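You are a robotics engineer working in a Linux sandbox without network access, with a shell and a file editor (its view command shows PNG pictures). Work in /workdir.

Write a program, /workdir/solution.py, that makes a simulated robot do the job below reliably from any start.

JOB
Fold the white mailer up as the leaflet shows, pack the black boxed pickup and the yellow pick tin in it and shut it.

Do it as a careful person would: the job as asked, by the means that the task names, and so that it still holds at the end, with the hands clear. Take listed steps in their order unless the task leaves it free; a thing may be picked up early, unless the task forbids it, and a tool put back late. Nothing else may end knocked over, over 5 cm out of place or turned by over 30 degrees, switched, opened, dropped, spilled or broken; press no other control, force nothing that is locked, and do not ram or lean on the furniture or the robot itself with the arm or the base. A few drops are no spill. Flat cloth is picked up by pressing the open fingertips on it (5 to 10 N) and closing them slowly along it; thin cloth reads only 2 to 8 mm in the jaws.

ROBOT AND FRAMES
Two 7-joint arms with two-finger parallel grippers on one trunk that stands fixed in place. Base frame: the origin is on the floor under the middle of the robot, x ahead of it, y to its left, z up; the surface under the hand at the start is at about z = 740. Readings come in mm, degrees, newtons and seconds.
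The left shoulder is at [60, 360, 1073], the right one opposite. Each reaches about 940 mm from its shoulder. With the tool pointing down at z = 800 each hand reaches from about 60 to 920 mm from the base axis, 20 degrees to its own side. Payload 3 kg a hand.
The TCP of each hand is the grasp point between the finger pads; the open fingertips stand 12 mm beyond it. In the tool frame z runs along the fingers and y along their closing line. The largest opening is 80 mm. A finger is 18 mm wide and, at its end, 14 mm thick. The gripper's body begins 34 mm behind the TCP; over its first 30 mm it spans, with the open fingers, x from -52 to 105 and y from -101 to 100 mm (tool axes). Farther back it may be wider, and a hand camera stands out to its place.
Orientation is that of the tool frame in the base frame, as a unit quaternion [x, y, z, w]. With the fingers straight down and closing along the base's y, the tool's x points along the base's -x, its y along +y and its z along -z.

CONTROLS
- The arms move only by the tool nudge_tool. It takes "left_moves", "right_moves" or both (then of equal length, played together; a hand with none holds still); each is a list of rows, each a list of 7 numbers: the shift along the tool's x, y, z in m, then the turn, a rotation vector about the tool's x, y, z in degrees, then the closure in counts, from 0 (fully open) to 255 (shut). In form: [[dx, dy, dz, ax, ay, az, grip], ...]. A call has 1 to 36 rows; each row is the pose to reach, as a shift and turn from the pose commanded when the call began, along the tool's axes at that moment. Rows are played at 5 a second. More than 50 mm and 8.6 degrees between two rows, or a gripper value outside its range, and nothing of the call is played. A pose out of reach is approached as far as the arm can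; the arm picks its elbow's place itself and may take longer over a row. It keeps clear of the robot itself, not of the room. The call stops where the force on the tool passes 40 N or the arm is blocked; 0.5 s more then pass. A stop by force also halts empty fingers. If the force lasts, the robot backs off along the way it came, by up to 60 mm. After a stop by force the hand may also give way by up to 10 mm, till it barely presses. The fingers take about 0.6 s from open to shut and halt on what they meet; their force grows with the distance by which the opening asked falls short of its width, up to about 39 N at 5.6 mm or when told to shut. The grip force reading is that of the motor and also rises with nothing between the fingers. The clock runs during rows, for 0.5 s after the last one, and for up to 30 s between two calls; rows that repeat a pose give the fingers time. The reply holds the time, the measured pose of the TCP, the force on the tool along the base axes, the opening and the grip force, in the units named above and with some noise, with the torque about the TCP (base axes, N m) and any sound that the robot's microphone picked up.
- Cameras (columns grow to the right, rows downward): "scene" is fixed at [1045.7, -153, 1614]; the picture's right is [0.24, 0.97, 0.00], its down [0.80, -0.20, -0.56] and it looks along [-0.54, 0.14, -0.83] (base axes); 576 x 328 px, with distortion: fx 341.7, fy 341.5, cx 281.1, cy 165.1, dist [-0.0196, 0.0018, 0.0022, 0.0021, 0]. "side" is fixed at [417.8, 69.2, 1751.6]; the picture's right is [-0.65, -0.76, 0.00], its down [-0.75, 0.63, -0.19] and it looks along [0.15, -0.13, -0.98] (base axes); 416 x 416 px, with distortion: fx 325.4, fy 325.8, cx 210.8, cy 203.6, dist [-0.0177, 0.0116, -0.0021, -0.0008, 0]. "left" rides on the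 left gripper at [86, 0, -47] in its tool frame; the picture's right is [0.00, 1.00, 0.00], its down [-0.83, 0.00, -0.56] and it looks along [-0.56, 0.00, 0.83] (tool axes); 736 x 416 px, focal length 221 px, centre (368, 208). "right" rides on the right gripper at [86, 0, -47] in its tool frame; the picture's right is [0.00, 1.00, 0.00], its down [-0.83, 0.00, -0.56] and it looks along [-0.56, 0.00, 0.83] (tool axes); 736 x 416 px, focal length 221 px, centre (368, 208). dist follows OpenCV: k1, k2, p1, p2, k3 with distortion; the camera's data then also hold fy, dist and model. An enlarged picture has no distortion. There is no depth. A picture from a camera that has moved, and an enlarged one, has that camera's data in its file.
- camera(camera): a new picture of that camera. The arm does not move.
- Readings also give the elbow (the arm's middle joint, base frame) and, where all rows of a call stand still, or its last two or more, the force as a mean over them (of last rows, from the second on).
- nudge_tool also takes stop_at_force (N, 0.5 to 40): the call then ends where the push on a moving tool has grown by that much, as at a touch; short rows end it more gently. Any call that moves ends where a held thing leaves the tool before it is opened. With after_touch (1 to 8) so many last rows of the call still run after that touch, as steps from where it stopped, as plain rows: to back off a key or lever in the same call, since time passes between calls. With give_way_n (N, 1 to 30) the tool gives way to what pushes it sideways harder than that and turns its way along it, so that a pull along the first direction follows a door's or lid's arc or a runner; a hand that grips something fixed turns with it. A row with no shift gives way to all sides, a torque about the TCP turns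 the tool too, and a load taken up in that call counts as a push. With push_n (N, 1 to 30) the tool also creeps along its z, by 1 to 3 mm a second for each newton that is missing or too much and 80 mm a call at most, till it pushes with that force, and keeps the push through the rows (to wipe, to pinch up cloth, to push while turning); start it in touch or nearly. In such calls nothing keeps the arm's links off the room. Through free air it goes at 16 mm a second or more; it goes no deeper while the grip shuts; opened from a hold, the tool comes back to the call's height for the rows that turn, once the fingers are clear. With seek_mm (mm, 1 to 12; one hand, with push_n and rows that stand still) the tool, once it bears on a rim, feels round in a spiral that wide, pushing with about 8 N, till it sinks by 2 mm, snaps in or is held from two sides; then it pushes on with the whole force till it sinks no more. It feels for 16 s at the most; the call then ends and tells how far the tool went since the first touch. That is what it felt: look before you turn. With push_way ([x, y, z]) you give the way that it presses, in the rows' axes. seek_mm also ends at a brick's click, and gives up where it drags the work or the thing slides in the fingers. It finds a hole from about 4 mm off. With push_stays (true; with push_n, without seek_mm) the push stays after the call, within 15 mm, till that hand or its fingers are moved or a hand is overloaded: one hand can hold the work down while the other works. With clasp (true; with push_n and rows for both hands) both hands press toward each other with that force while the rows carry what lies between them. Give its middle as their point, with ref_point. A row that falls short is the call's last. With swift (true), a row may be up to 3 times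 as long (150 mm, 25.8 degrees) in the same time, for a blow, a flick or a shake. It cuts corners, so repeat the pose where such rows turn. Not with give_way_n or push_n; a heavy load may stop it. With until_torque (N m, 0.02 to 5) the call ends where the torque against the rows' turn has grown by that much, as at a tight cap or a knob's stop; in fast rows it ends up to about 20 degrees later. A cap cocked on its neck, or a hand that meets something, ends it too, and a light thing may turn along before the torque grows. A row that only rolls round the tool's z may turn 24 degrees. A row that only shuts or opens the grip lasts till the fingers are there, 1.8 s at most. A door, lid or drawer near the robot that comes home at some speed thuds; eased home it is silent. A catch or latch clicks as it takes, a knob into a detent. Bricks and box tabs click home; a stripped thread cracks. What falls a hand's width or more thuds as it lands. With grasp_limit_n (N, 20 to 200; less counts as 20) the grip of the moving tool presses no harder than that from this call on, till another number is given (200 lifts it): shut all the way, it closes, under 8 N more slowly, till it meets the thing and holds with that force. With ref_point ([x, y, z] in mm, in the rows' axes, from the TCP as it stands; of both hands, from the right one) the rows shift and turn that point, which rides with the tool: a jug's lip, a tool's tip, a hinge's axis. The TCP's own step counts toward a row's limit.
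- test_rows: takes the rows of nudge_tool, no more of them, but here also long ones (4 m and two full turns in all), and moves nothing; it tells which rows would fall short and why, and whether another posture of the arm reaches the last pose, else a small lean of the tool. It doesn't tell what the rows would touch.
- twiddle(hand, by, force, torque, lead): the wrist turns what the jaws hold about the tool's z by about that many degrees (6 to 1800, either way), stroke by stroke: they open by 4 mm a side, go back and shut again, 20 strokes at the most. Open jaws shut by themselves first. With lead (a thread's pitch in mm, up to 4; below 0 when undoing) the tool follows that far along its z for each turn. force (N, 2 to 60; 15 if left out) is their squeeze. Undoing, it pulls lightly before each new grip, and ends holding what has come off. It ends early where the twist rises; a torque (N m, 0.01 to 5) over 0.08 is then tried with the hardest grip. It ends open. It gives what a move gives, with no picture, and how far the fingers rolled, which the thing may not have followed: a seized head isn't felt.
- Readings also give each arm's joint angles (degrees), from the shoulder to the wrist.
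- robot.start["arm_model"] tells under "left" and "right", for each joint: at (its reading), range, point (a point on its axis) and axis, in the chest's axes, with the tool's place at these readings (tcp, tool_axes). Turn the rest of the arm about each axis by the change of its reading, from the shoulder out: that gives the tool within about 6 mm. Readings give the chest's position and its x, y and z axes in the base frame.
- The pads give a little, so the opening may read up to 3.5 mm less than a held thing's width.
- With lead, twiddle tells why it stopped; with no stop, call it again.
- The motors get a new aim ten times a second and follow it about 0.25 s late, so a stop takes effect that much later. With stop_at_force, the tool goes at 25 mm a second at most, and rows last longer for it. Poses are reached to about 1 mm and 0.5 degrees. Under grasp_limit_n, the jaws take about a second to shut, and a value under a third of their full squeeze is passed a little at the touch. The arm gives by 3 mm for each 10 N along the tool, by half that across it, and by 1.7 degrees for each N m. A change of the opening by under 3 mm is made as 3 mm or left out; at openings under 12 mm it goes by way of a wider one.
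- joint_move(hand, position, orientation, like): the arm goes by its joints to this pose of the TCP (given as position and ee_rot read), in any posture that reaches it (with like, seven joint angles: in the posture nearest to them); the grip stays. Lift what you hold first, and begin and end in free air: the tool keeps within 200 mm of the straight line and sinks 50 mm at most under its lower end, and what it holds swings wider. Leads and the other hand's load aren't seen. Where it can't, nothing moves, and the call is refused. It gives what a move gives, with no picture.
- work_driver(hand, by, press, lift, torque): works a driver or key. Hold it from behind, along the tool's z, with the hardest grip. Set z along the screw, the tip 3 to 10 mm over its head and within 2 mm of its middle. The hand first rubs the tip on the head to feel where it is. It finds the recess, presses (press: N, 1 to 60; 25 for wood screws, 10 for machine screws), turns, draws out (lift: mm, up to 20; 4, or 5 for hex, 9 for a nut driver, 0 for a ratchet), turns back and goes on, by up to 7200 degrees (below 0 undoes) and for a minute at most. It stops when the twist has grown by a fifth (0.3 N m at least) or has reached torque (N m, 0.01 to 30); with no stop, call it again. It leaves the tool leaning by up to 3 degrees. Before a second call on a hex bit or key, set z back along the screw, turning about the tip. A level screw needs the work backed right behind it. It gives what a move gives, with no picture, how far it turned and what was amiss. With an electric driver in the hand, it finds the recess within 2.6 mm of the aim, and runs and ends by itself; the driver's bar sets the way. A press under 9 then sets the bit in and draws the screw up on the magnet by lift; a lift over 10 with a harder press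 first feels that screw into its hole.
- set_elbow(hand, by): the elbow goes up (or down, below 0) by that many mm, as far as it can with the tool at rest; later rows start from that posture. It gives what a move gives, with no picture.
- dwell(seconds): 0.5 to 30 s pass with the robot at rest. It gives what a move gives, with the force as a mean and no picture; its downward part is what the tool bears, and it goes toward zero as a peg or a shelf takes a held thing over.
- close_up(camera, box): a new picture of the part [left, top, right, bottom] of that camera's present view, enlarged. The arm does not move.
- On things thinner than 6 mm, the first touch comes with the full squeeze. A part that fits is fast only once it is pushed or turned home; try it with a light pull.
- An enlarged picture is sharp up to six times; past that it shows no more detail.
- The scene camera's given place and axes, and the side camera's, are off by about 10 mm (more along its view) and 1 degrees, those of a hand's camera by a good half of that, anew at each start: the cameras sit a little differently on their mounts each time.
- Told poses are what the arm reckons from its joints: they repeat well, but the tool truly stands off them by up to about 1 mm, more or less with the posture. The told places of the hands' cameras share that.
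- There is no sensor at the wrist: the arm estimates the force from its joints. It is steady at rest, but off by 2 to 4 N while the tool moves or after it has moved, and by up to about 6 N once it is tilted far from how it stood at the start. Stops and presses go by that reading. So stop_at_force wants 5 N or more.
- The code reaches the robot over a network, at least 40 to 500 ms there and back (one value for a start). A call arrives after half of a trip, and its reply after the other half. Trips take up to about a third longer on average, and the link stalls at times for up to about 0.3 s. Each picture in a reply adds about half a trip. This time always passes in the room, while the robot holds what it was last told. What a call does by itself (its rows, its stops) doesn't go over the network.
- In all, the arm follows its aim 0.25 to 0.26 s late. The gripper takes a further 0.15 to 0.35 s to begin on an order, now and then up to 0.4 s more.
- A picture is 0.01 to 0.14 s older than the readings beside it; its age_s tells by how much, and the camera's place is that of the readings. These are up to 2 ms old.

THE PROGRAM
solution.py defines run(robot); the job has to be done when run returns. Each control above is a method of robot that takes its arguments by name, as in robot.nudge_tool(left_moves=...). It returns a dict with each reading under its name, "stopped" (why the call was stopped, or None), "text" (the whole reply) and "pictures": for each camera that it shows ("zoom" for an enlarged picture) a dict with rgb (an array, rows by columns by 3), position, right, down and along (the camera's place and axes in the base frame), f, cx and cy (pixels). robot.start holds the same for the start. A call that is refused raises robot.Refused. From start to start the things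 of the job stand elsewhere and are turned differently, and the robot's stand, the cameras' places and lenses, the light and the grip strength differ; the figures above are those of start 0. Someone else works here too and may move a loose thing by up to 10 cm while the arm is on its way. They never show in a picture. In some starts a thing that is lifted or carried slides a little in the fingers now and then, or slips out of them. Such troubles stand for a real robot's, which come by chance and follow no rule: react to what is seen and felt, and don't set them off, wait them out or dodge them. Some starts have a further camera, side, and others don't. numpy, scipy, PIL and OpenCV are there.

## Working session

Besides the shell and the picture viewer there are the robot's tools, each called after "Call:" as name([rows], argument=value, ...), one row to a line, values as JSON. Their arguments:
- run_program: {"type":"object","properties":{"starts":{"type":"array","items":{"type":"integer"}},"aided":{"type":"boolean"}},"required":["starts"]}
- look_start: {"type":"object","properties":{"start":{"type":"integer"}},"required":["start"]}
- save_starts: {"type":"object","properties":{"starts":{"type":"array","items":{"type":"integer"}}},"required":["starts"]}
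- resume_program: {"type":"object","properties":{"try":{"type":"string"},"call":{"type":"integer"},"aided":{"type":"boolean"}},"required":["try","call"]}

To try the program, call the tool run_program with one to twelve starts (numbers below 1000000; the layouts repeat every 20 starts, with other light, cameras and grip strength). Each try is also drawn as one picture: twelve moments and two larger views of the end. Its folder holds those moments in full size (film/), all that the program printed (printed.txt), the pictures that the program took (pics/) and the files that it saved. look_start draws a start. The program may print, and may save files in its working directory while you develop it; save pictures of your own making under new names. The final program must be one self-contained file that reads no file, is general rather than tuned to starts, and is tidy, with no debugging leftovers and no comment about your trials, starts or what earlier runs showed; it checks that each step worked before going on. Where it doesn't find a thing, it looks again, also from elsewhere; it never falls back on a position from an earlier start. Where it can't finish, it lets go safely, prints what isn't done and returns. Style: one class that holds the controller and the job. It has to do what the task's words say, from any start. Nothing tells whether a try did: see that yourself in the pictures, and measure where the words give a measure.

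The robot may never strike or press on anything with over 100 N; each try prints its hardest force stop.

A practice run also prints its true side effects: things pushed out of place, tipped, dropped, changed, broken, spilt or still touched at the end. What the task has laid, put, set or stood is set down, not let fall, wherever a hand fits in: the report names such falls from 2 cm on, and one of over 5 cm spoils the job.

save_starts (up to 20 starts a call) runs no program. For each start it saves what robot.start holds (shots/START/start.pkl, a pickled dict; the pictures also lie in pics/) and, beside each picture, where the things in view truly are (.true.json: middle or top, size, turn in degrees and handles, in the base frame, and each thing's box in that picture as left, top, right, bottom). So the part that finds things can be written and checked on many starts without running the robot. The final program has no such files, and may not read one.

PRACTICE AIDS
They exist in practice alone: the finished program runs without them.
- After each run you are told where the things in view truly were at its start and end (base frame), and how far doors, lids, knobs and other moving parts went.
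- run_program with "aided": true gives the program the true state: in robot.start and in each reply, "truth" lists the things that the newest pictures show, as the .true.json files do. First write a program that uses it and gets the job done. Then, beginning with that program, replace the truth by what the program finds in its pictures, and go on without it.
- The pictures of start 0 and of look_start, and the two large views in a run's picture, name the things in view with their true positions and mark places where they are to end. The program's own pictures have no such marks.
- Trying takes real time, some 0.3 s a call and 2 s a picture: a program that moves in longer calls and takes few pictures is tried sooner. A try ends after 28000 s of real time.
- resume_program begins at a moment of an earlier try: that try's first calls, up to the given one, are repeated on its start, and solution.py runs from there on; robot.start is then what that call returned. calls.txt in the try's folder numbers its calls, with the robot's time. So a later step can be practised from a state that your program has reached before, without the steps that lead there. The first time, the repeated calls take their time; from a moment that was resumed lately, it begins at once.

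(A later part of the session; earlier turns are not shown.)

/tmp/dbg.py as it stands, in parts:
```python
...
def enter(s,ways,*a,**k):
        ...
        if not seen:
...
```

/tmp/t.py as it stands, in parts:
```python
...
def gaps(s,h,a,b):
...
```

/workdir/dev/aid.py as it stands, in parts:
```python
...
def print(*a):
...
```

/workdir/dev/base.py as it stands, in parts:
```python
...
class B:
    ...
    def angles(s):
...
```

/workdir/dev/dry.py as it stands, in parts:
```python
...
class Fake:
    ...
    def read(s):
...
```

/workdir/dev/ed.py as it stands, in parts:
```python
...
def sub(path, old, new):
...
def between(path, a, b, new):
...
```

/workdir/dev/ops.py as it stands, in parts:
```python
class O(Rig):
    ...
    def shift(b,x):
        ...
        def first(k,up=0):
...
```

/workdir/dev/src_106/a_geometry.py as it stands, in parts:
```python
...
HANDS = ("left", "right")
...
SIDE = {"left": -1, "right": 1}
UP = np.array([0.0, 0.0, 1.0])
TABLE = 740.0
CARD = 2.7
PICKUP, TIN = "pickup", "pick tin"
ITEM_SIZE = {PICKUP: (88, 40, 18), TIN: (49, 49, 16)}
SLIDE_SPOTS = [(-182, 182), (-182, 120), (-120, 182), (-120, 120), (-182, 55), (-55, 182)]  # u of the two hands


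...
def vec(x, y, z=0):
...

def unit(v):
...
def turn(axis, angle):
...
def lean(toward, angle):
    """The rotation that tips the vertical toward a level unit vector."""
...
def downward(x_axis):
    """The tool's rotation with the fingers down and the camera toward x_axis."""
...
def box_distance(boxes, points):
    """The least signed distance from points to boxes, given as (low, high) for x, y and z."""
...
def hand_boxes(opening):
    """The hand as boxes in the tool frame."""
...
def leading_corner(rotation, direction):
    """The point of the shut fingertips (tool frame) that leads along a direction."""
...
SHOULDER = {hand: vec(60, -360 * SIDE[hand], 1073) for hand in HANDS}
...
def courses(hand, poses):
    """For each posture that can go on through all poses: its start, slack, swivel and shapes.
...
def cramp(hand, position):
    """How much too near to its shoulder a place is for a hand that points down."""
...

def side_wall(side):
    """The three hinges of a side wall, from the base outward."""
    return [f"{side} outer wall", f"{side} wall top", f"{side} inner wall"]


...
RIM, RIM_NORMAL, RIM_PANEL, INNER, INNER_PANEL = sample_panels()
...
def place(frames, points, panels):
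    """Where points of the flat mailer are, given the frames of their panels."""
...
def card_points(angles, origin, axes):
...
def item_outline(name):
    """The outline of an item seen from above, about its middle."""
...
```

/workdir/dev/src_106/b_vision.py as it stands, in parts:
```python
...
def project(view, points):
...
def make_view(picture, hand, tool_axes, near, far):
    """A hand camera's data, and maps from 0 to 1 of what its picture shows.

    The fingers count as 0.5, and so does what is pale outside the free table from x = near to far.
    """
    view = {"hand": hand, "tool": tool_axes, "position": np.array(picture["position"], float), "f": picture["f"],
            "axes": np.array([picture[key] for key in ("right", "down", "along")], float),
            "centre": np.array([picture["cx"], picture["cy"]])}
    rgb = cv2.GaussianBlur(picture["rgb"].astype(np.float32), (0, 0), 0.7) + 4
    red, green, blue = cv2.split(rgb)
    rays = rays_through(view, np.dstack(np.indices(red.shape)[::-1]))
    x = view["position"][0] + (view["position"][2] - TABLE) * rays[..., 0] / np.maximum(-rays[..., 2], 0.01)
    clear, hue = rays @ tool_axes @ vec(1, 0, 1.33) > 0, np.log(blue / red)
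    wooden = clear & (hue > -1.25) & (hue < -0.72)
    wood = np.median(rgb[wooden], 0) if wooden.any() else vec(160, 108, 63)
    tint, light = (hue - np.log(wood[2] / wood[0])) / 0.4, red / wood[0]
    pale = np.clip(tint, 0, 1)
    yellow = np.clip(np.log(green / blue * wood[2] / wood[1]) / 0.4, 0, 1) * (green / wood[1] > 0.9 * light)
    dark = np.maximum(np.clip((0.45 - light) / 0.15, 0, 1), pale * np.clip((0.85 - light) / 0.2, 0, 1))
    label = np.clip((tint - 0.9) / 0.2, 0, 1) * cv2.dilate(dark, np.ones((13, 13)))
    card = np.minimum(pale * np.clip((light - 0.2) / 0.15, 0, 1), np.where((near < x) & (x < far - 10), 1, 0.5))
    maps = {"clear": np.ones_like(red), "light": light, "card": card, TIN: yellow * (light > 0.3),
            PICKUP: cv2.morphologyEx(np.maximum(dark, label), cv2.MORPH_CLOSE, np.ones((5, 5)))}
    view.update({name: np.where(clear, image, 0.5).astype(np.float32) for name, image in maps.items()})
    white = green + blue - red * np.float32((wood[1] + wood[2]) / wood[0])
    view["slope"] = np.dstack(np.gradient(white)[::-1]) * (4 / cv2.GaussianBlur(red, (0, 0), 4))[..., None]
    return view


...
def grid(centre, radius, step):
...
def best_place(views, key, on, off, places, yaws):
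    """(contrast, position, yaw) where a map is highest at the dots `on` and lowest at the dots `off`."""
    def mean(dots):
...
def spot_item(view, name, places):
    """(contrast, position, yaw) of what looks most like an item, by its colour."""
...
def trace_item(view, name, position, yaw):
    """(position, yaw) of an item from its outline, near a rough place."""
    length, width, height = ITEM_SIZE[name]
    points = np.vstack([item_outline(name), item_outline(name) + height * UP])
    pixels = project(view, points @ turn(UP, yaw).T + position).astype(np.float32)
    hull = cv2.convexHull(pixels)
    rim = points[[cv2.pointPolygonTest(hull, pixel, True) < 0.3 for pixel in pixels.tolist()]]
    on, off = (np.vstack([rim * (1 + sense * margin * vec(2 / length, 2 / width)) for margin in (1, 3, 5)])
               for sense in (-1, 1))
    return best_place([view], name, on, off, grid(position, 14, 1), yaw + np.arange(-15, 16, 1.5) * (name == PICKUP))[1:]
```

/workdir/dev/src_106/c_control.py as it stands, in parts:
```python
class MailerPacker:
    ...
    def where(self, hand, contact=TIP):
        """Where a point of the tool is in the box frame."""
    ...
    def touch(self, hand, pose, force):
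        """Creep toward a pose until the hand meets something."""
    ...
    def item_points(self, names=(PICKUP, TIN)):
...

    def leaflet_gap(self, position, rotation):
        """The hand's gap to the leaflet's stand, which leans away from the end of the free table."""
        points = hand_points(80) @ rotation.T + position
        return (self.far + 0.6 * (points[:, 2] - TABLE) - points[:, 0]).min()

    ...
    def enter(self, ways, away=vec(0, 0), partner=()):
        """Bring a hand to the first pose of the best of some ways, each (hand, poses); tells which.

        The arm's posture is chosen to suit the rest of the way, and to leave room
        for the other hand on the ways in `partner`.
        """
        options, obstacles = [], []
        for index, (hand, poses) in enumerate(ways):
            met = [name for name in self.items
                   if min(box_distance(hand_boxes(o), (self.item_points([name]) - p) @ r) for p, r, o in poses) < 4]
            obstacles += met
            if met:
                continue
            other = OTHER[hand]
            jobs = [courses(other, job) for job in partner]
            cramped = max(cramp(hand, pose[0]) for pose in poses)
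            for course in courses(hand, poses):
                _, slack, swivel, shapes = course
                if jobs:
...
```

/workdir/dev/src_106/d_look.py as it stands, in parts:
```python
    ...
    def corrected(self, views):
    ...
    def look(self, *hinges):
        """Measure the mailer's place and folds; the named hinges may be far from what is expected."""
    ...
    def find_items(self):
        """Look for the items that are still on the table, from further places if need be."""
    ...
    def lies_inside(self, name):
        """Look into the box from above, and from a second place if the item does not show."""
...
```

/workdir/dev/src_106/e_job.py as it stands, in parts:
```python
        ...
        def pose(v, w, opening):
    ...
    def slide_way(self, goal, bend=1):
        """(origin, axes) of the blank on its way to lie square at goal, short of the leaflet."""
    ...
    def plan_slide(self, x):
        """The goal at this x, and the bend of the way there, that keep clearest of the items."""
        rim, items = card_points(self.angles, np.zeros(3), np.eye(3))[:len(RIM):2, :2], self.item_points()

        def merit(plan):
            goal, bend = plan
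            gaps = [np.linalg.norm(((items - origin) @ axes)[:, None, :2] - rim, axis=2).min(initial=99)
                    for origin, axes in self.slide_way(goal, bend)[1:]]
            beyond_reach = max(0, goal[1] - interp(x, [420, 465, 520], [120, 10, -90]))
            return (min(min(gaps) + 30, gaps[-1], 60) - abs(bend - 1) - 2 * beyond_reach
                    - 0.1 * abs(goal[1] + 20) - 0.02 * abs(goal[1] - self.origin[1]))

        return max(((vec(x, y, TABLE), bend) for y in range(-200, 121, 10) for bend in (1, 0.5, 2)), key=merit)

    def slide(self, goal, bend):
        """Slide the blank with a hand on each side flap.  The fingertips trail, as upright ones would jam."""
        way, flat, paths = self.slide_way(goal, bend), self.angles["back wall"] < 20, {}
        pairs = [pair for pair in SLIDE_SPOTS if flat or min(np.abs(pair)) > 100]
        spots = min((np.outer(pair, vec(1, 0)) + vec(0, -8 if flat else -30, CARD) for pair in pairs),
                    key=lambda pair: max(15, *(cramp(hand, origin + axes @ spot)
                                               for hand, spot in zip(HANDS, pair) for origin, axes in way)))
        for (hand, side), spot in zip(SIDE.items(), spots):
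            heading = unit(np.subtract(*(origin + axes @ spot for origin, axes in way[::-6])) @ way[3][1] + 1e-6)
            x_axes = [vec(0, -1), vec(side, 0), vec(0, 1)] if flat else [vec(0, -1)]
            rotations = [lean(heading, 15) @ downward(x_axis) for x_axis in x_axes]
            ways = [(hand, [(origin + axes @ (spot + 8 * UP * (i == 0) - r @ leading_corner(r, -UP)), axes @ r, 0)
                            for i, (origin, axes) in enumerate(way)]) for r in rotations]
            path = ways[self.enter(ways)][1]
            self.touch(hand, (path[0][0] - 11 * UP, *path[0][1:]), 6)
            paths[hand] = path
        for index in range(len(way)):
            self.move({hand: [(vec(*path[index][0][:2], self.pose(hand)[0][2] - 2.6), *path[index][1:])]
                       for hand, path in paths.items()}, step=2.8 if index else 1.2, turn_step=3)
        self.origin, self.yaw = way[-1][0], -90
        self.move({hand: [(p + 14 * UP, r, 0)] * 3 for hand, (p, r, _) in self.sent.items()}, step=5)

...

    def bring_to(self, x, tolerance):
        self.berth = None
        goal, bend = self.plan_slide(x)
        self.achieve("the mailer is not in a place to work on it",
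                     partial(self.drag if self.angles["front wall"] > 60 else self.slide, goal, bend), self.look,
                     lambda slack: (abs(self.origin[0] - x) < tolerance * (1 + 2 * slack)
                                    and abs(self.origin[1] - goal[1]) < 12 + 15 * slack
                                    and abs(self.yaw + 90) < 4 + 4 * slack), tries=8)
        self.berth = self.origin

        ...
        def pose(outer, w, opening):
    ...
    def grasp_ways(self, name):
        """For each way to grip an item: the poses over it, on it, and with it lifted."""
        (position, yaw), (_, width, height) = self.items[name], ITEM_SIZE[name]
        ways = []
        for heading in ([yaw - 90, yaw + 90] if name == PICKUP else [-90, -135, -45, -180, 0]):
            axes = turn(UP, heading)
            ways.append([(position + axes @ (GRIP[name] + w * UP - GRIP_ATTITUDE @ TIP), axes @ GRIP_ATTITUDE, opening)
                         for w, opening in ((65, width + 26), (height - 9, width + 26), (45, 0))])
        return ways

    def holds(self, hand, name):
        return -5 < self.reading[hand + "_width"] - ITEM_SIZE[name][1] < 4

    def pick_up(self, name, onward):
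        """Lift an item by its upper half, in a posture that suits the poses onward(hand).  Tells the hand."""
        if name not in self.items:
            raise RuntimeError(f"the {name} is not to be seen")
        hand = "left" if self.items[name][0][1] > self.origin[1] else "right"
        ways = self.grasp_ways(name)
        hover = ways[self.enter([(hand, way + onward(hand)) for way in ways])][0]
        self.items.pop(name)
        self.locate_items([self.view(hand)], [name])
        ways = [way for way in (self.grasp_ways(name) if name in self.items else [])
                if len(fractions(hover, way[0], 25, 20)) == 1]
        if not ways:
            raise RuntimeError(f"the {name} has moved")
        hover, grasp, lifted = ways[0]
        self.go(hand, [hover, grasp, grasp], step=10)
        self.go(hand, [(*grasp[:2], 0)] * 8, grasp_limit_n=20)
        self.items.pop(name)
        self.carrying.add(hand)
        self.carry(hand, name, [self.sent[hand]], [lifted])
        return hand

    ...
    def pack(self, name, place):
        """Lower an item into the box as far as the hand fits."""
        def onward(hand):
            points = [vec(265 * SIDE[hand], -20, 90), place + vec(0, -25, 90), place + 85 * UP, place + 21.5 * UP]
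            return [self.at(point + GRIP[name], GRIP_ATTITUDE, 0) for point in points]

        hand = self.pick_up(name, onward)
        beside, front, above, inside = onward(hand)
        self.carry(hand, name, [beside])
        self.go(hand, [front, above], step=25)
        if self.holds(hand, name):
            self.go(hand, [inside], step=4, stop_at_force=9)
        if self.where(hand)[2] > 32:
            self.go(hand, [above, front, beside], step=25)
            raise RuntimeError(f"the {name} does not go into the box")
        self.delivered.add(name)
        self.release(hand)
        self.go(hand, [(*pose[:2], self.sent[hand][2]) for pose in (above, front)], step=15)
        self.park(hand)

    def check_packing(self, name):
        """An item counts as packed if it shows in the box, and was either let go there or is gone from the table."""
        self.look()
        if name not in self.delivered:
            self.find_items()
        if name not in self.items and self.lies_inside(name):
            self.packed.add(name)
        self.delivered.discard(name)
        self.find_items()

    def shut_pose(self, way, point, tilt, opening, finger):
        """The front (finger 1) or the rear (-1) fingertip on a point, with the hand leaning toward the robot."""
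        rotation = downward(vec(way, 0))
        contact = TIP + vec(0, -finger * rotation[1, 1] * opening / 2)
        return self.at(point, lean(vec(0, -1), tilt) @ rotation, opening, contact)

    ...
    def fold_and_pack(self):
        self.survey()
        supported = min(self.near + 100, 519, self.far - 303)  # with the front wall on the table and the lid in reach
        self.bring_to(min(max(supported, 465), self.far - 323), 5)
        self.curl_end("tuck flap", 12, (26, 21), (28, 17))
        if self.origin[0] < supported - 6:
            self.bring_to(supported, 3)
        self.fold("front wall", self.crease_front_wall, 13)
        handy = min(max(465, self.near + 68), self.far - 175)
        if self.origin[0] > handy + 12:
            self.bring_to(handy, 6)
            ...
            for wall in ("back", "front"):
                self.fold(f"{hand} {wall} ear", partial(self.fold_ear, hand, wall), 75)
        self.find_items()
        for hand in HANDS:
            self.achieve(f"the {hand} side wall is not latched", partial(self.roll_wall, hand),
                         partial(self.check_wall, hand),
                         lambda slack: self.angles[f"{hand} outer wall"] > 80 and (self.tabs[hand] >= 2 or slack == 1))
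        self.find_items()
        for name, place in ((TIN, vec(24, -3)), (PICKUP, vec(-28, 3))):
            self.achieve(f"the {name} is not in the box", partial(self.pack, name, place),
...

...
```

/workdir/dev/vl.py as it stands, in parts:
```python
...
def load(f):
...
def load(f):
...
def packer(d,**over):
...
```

View /workdir/pics/vi.png

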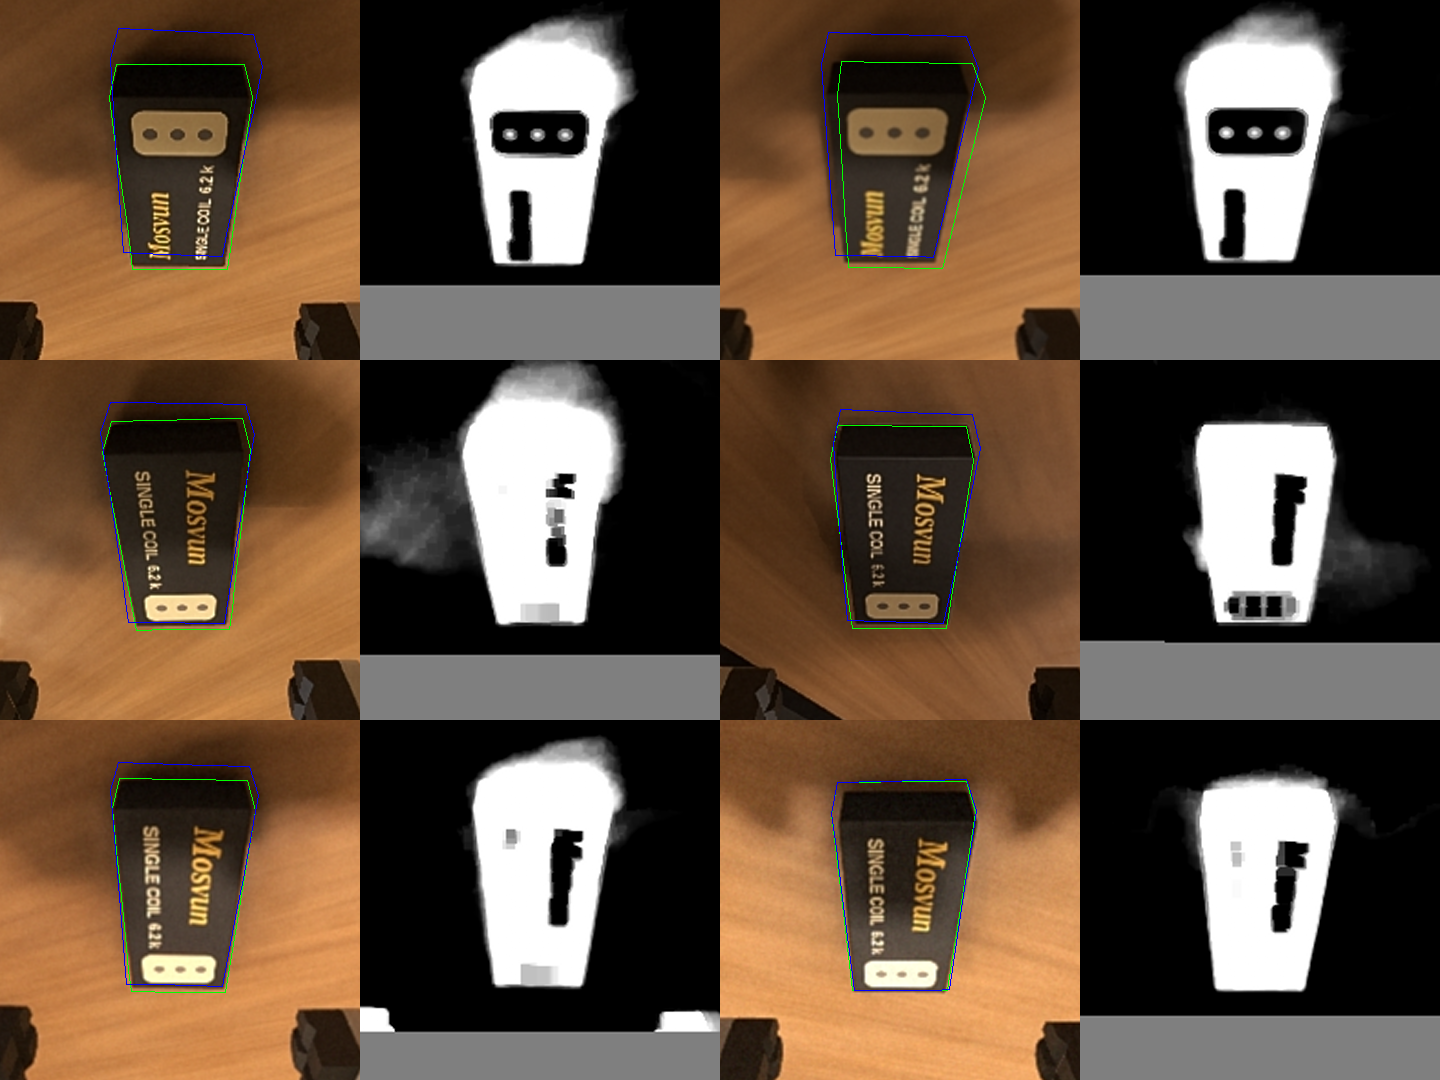

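```bash
cd /workdir; export PYTHONPATH=dev:$PYTHONPATH; cat > /tmp/tr.py <<'E'
exec(open('dev/vl.py').read())
import re
def trace(view,key,margins,position,yaw,name=PICKUP):
    length, width, height = ITEM_SIZE[name]
    points = np.vstack([item_outline(name), item_outline(name) + height * UP])
    pixels = project(view, points @ turn(UP, yaw).T + position).astype(np.float32)
    hull = cv2.convexHull(pixels)
    rim = points[[cv2.pointPolygonTest(hull, pixel, True) < 0.3 for pixel in pixels.tolist()]]
    on, off = (np.vstack([rim * (1 + sense * margin * vec(2 / length, 2 / width)) for margin in margins]) for sense in (-1, 1))
    return best_place([view], key, on, off, grid(position, 14, 1), yaw + np.arange(-15, 16, 1.5))[1:]
R={'close':[], 'far':[]}; names=[]
for run in sorted(glob.glob('runs/10[456]_start*')):
    t=open(run+'/log.txt').read()
    close=[int(x) for x in re.findall(r'pack pickup\n(?:.*\n)*?  items(\d+)',t)]
    far=[int(x) for x in re.findall(r'items(\d+) pickup err',t) if int(x) not in close][1:2]
    for kind,ns in (('close',close),('far',far)):
      for n in ns:
        d=load(f'{run}/look{n:03d}.pkl'); b=packer(d); T=d['T']['black boxed pickup']; c=vec(*T['centre'][:2],TABLE)
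        v=min(b.corrected(d['views']),key=lambda v:np.linalg.norm(v['position']-c))
        _,p,y=spot_item(v,PICKUP,grid(c+vec(3,-2),40,8))
        v['log']=np.where(v['clear']==1,-np.log(v['light'])/2,0.5).astype(np.float32); v['mix']=v['log']+0.3*v[PICKUP]
        ax=turn(UP,T['yaw']); s=np.sign((v['position']-c)@ax[:,0]); row=[]
        for key,m in ((PICKUP,(1,3,5)),('log',(1,3,5)),('log',(1,2)),('mix',(1,2,3)),('log',(1,2,3))):
            q,w=trace(v,key,m,p,y); e=(q-c)@ax*s; row.append([e[0],e[1],(w-T['yaw']+90)%180-90])
        R[kind].append(row)
for k,a in R.items():
    a=np.array(a); print(k,len(a))
    for i in range(a.shape[1]): print('  ',i,'mean',a[:,i].mean(0),'sd',a[:,i].std(0),'max',np.abs(a[:,i]).max(0))
E
python3 /tmp/tr.py
```

```text
close 30
   0 mean [ 4.   0.7 -0.4] sd [6.2 1.3 1.4] max [25.   4.2  4. ]
   1 mean [ 3.4  0.6 -0.3] sd [8.3 1.3 1.1] max [25.  4.  4.]
   2 mean [ 2.9  0.6 -0.1] sd [8.4 1.3 0.9] max [25.4  4.3  2.5]
   3 mean [ 3.5  0.6 -0.2] sd [7.7 1.2 0.7] max [25.4  3.4  2.5]
   4 mean [ 3.4  0.7 -0.1] sd [8.5 1.3 0.9] max [25.4  4.2  2.5]
far 27
   0 mean [2.1 0.2 0. ] sd [1.6 2.3 0.7] max [5.5 4.1 1.5]
   1 mean [0.4 0.5 0. ] sd [1.6 1.5 0.7] max [3.8 2.8 1.5]
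   2 mean [-0.1  0.6 -0.1] sd [1.6 1.5 0.8] max [3.5 3.5 1.5]
   3 mean [ 0.5  0.5 -0.1] sd [1.5 1.5 0.8] max [3.8 3.1 1.5]
   4 mean [ 0.1  0.6 -0.2] sd [1.7 1.4 0.7] max [3.5 3.5 1.5]
```

```bash
cd /workdir; export PYTHONPATH=dev:$PYTHONPATH; python3 - <<'E'
s=open('/tmp/tr.py').read()
s=s.replace("        R[kind].append(row)","        R[kind].append(row)\n        if np.abs(row).max()>6: print(run,n,kind,'rough',((p-c)@ax*s)[:2],round((y-T['yaw']+90)%180-90),np.array(row)[:,0])")
s=s.replace("[1:2]","[:0]").replace("for k,a in R.items():","for k,a in list(R.items())[:1]:")
exec(s)
E
```

```text
runs/105_start47 30 close rough [25.2 -0.3] 3 [11.7 13.9 13.9 11.7 17.5]
runs/105_start55 31 close rough [22.2  4.2] -2 [23.1 24.1 24.1 24.1 24.1]
runs/105_start57 35 close rough [25.2  1.9] 8 [11.9 19.7 16.9 12.5 18.3]
runs/105_start59 35 close rough [17.6 -2.8] -16 [25.  25.  25.4 25.4 25.4]
runs/106_start74 34 close rough [18.9 -2.7] -6 [ 5.6 23.4 23.4 23.4 23.4]
close 30
   0 mean [ 4.   0.7 -0.4] sd [6.2 1.3 1.4] max [25.   4.2  4. ]
   1 mean [ 3.4  0.6 -0.3] sd [8.3 1.3 1.1] max [25.  4.  4.]
   2 mean [ 2.9  0.6 -0.1] sd [8.4 1.3 0.9] max [25.4  4.3  2.5]
   3 mean [ 3.5  0.6 -0.2] sd [7.7 1.2 0.7] max [25.4  3.4  2.5]
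   4 mean [ 3.4  0.7 -0.1] sd [8.5 1.3 0.9] max [25.4  4.2  2.5]
```

```bash
cd /workdir; export PYTHONPATH=dev:$PYTHONPATH; python3 - <<'E'
s=open('/tmp/tr.py').read()
s=s.replace("        R[kind].append(row)","        R[kind].append(row)\n        if np.abs(row).max()>6: print(run,n,kind,'rough',((p-c)@ax*s)[:2],round((y-T['yaw']+90)%180-90),np.array(row)[:,0])")
s=s.replace("grid(position, 14, 1), yaw + np.arange(-15, 16, 1.5)","grid(position, 32, 1), yaw + np.arange(-21, 22, 1.5)")
s=s.replace("(PICKUP,(1,3,5)),('log',(1,3,5)),('log',(1,2)),('mix',(1,2,3)),('log',(1,2,3))","('log',(1,3,5)),('mix',(1,3,5)),('mix',(1,2,3)),('clip',(1,3,5))")
s=s.replace("v['mix']=","v['clip']=np.maximum(v['log'],0)+0.3*v[PICKUP]; v['mix']=")
exec(s)
E
```

```text
close 30
   0 mean [-0.5  0.6 -0.1] sd [1.7 1.3 0.7] max [4.2 4.7 1.5]
   1 mean [ 0.1  0.7 -0.4] sd [1.7 1.2 0.8] max [3.4 3.9 1.5]
   2 mean [ 0.2  0.6 -0. ] sd [1.9 1.2 0.6] max [4.7 3.7 1. ]
   3 mean [ 0.2  0.7 -0.4] sd [1.7 1.3 0.8] max [3.4 3.9 1.5]
far 27
   0 mean [0.4 0.5 0. ] sd [1.6 1.5 0.7] max [3.8 2.8 1.5]
   1 mean [ 0.7  0.4 -0.1] sd [1.5 1.6 0.8] max [3.8 3.1 1.5]
   2 mean [ 0.5  0.5 -0.1] sd [1.5 1.5 0.8] max [3.8 3.1 1.5]
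   3 mean [ 0.8  0.3 -0.1] sd [1.5 1.6 0.8] max [3.8 3.1 1.5]
```

```bash
cd /workdir; export PYTHONPATH=dev:$PYTHONPATH; cat dev/ed.py; python3 - <<'E'
from ed import *
# vision
sub(V,'''maps = {"clear": np.ones_like(red), "light": light, "card": card, TIN: yellow * (light > 0.3),
            PICKUP:''','''maps = {"clear": np.ones_like(red), "light": light, "shade": -np.log(light) / 2, "card": card,
            TIN: yellow * (light > 0.3),
            PICKUP:''')
sub(V,'''    """(position, yaw) of an item from its outline, near a rough place."""''','''    """(position, yaw) of an item from its outline, near a rough place.  The pickup is darker than any shadow."""''')
sub(V,'''    return best_place([view], name, on, off, grid(position, 14, 1), yaw + np.arange(-15, 16, 1.5) * (name == PICKUP))[1:]''',
'''    key, yaws = ("shade", yaw + np.arange(-21, 22, 1.5)) if name == PICKUP else (name, [0])
    return best_place([view], key, on, off, grid(position, 32, 1), yaws)[1:]''')
# slide
sub(A,'''SLIDE_SPOTS = [(-182, 182), (-182, 120), (-120, 182), (-120, 120), (-182, 55), (-55, 182)]  # u of the two hands
''','')
sub(A,'''def side_wall(side):''','''def slide_spots(flat):
    """Pairs of places for the left and the right hand to slide the blank by, the best first."""
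    pairs = [((-left, -8 if flat else -30), (right, -8 if flat else -30)) for left in (182, 120) for right in (182, 120)]
    return pairs + flat * [((-182, -8), (55, -8)), ((-55, -8), (182, -8)),
                           ((-182, -8), (45, 150)), ((-45, 150), (182, -8))]


def side_wall(side):''')
between(J,'    def slide(self, goal, bend):','        for index in range(len(way)):','''    def trailing_paths(self, hand, spot, way):
        """The paths of a hand that slides the blank by a spot.  The fingertips trail, as upright ones would jam."""
        spot = vec(*spot, CARD)
        heading = unit(np.subtract(*(origin + axes @ spot for origin, axes in way[::-6])) @ way[3][1] + 1e-6)
        x_axes = [vec(0, -1), vec(SIDE[hand], 0), vec(0, 1)] if self.angles["back wall"] < 20 else [vec(0, -1)]
        paths = [[(origin + axes @ (spot + 8 * UP * (i == 0) - r @ leading_corner(r, -UP)), axes @ r, 0)
                  for i, (origin, axes) in enumerate(way)]
                 for r in (lean(heading, 15) @ downward(x_axis) for x_axis in x_axes)]
        return [path for path in paths if min(self.leaflet_gap(*pose[:2]) for pose in path) > 0]

    def slide(self, goal, bend):
        """Slide the blank with both hands pressed on it, at the first pair of spots that is easy to reach."""
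        way, paths = self.slide_way(goal, bend), {}

        @lru_cache(maxsize=None)
        def ease(hand, spot):
            return max((self.ease(hand, path) for path in self.trailing_paths(hand, spot, way)), default=-np.inf)

        pairs = slide_spots(self.angles["back wall"] < 20)
        spots = next((pair for pair in pairs if min(map(ease, HANDS, pair)) > 0), None)
        for hand, spot in zip(HANDS, spots or max(pairs, key=lambda pair: min(map(ease, HANDS, pair)))):
            ways = [(hand, path) for path in self.trailing_paths(hand, spot, way)]
            path = paths[hand] = ways[self.enter(ways)][1]
            self.touch(hand, (path[0][0] - 11 * UP, *path[0][1:]), 6)
''')
sub(J,'''            beyond_reach = max(0, goal[1] - interp(x, [420, 465, 520], [120, 10, -90]))
            return (min(min(gaps) + 30, gaps[-1], 60) - abs(bend - 1) - 2 * beyond_reach
''','''            beyond_reach = max(0, np.linalg.norm((goal + farthest - SHOULDER["right"])[:2]) - 778)
            return (min(min(gaps) + 30, gaps[-1], 60) - abs(bend - 1) - 4 * beyond_reach
''')
sub(J,'''[:len(RIM):2, :2], self.item_points()

''','''[:len(RIM):2, :2], self.item_points()
        farthest = vec(281 * (self.angles["back wall"] < 45), 30 if self.angles["front wall"] > 10 else -20)

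''')
sub(J,'''that keep clearest of the items."""''','''that keep clear of the items and the tuck flap in reach."""''')
sub(J,'range(-200, 121, 10)','range(-280, 121, 10)')
sub(C,'''    def leaflet_gap(self, position, rotation):''','''    def items_met(self, poses):
        return [name for name in self.items
                if min(box_distance(hand_boxes(o), (self.item_points([name]) - p) @ r) for p, r, o in poses) < 4]

    def ease(self, hand, poses):
        """Above 0 where an arm goes through poses with room to spare."""
        slacks = [] if self.items_met(poses) else [course[1] for course in courses(hand, poses)]
        return min(3 * (max(slacks, default=-np.inf) - 8), 15 - max(cramp(hand, pose[0]) for pose in poses))

    def leaflet_gap(self, position, rotation):''')
sub(C,'''            met = [name for name in self.items
                   if min(box_distance(hand_boxes(o), (self.item_points([name]) - p) @ r) for p, r, o in poses) < 4]
''','''            met = self.items_met(poses)
''')
sub(J,'supported = min(self.near + 100, 519, self.far - 303)  # with the front wall on the table and the lid in reach',
 'supported = min(self.near + interp(self.near, [420, 445], [100, 74]), self.far - 303)')
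# packing
sub(J,'[-90, -135, -45, -180, 0]','[-90, -135, -45, -180, 0, 135, 45, 90]')
sub(J,'''        return -5 < self.reading[hand + "_width"] - ITEM_SIZE[name][1] < 4''','''        return any(-5 < self.reading[hand + "_width"] - size < 4 for size in ITEM_SIZE[name][1:])''')
sub(J,'''        ways = self.grasp_ways(name)
        hover = ways''','''        ways = self.grasp_ways(name)
        if not ways:
            self.draw_back(name)
            raise RuntimeError(f"the {name} lay too close to the mailer")
        hover = ways''')
sub(J,'''        """For each way to grip an item: the poses over it, on it, and with it lifted."""
        (position, yaw), (_, width, height) = self.items[name], ITEM_SIZE[name]
        ways = []''','''        """For each way to grip an item that keeps clear of the mailer: the poses over it, on it, and with it lifted."""
        (position, yaw), (_, width, height) = self.items[name], ITEM_SIZE[name]
        card, ways = card_points(self.angles, self.origin, self.axes), []
        card = card[card[:, 2] > TABLE + 8]''')
sub(J,'''(45, 0))])
        return ways
''','''(45, 0))])
        return [way for way in ways if min(box_distance(hand_boxes(o), (card - p) @ r) for p, r, o in way) > 8]

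    def draw_back(self, name):
        """Move the mailer sideways, away from an item."""
        offset, self.berth = self.origin[1] - self.items[name][0][1], None
        self.shift(self.origin + vec(0, np.copysign(max(220 - abs(offset), 40), offset)), 1)
''')
sub(J,'''    def bring_to(self, x, tolerance):''','''    def shift(self, goal, bend):
        (self.drag if self.angles["front wall"] > 60 else self.slide)(goal, bend)

    def bring_to(self, x, tolerance):''')
sub(J,'''partial(self.drag if self.angles["front wall"] > 60 else self.slide, goal, bend), self.look,''','''partial(self.shift, goal, bend), self.look,''')
sub(J,'''place + vec(0, -25, 90), place + 85 * UP, place + 21.5 * UP]''','''vec(place[0], -22, 90), vec(*place[:2], 85), place]''')
sub(J,'''        """Lower an item into the box as far as the hand fits."""''','''        """Lower an item into the box, and let it go with the fingertips at a place."""''')
sub(J,'''((TIN, vec(24, -3)), (PICKUP, vec(-28, 3)))''','''((PICKUP, vec(-28, 3, 21.5)), (TIN, vec(26, -3, 24)))''')
between(J,'    def check_packing(self, name):','    def shut_pose(','''    def check_packing(self, name):
        """An item is packed if two signs agree: it was let go in the box, it is gone from the table, it shows inside."""
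        self.look()
        self.find_items()
        signs = [name in self.delivered, name not in self.items]
        if any(signs) and sum(signs) + self.lies_inside(name) >= 2:
            self.packed.add(name)
            self.items.pop(name, None)
        self.delivered.discard(name)

''')
E
sed -n '/def check_packing/,/def shut_pose/p' src/e_job.py
```

```text
A,V,C,L,J=['/workdir/src/%s.py'%n for n in ('a_geometry','b_vision','c_control','d_look','e_job')]
def sub(path, old, new):
    s=open(path).read(); assert s.count(old)==1,(path,old[:70],s.count(old)); open(path,'w').write(s.replace(old,new))
def between(path, a, b, new):
    s=open(path).read(); i=s.index(a); j=s.index(b,i); open(path,'w').write(s[:i]+new+s[j:])
    def check_packing(self, name):
        """An item is packed if two signs agree: it was let go in the box, it is gone from the table, it shows inside."""
        self.look()
        self.find_items()
        signs = [name in self.delivered, name not in self.items]
        if any(signs) and sum(signs) + self.lies_inside(name) >= 2:
            self.packed.add(name)
            self.items.pop(name, None)
        self.delivered.discard(name)

    def shut_pose(self, way, point, tilt, opening, finger):
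```

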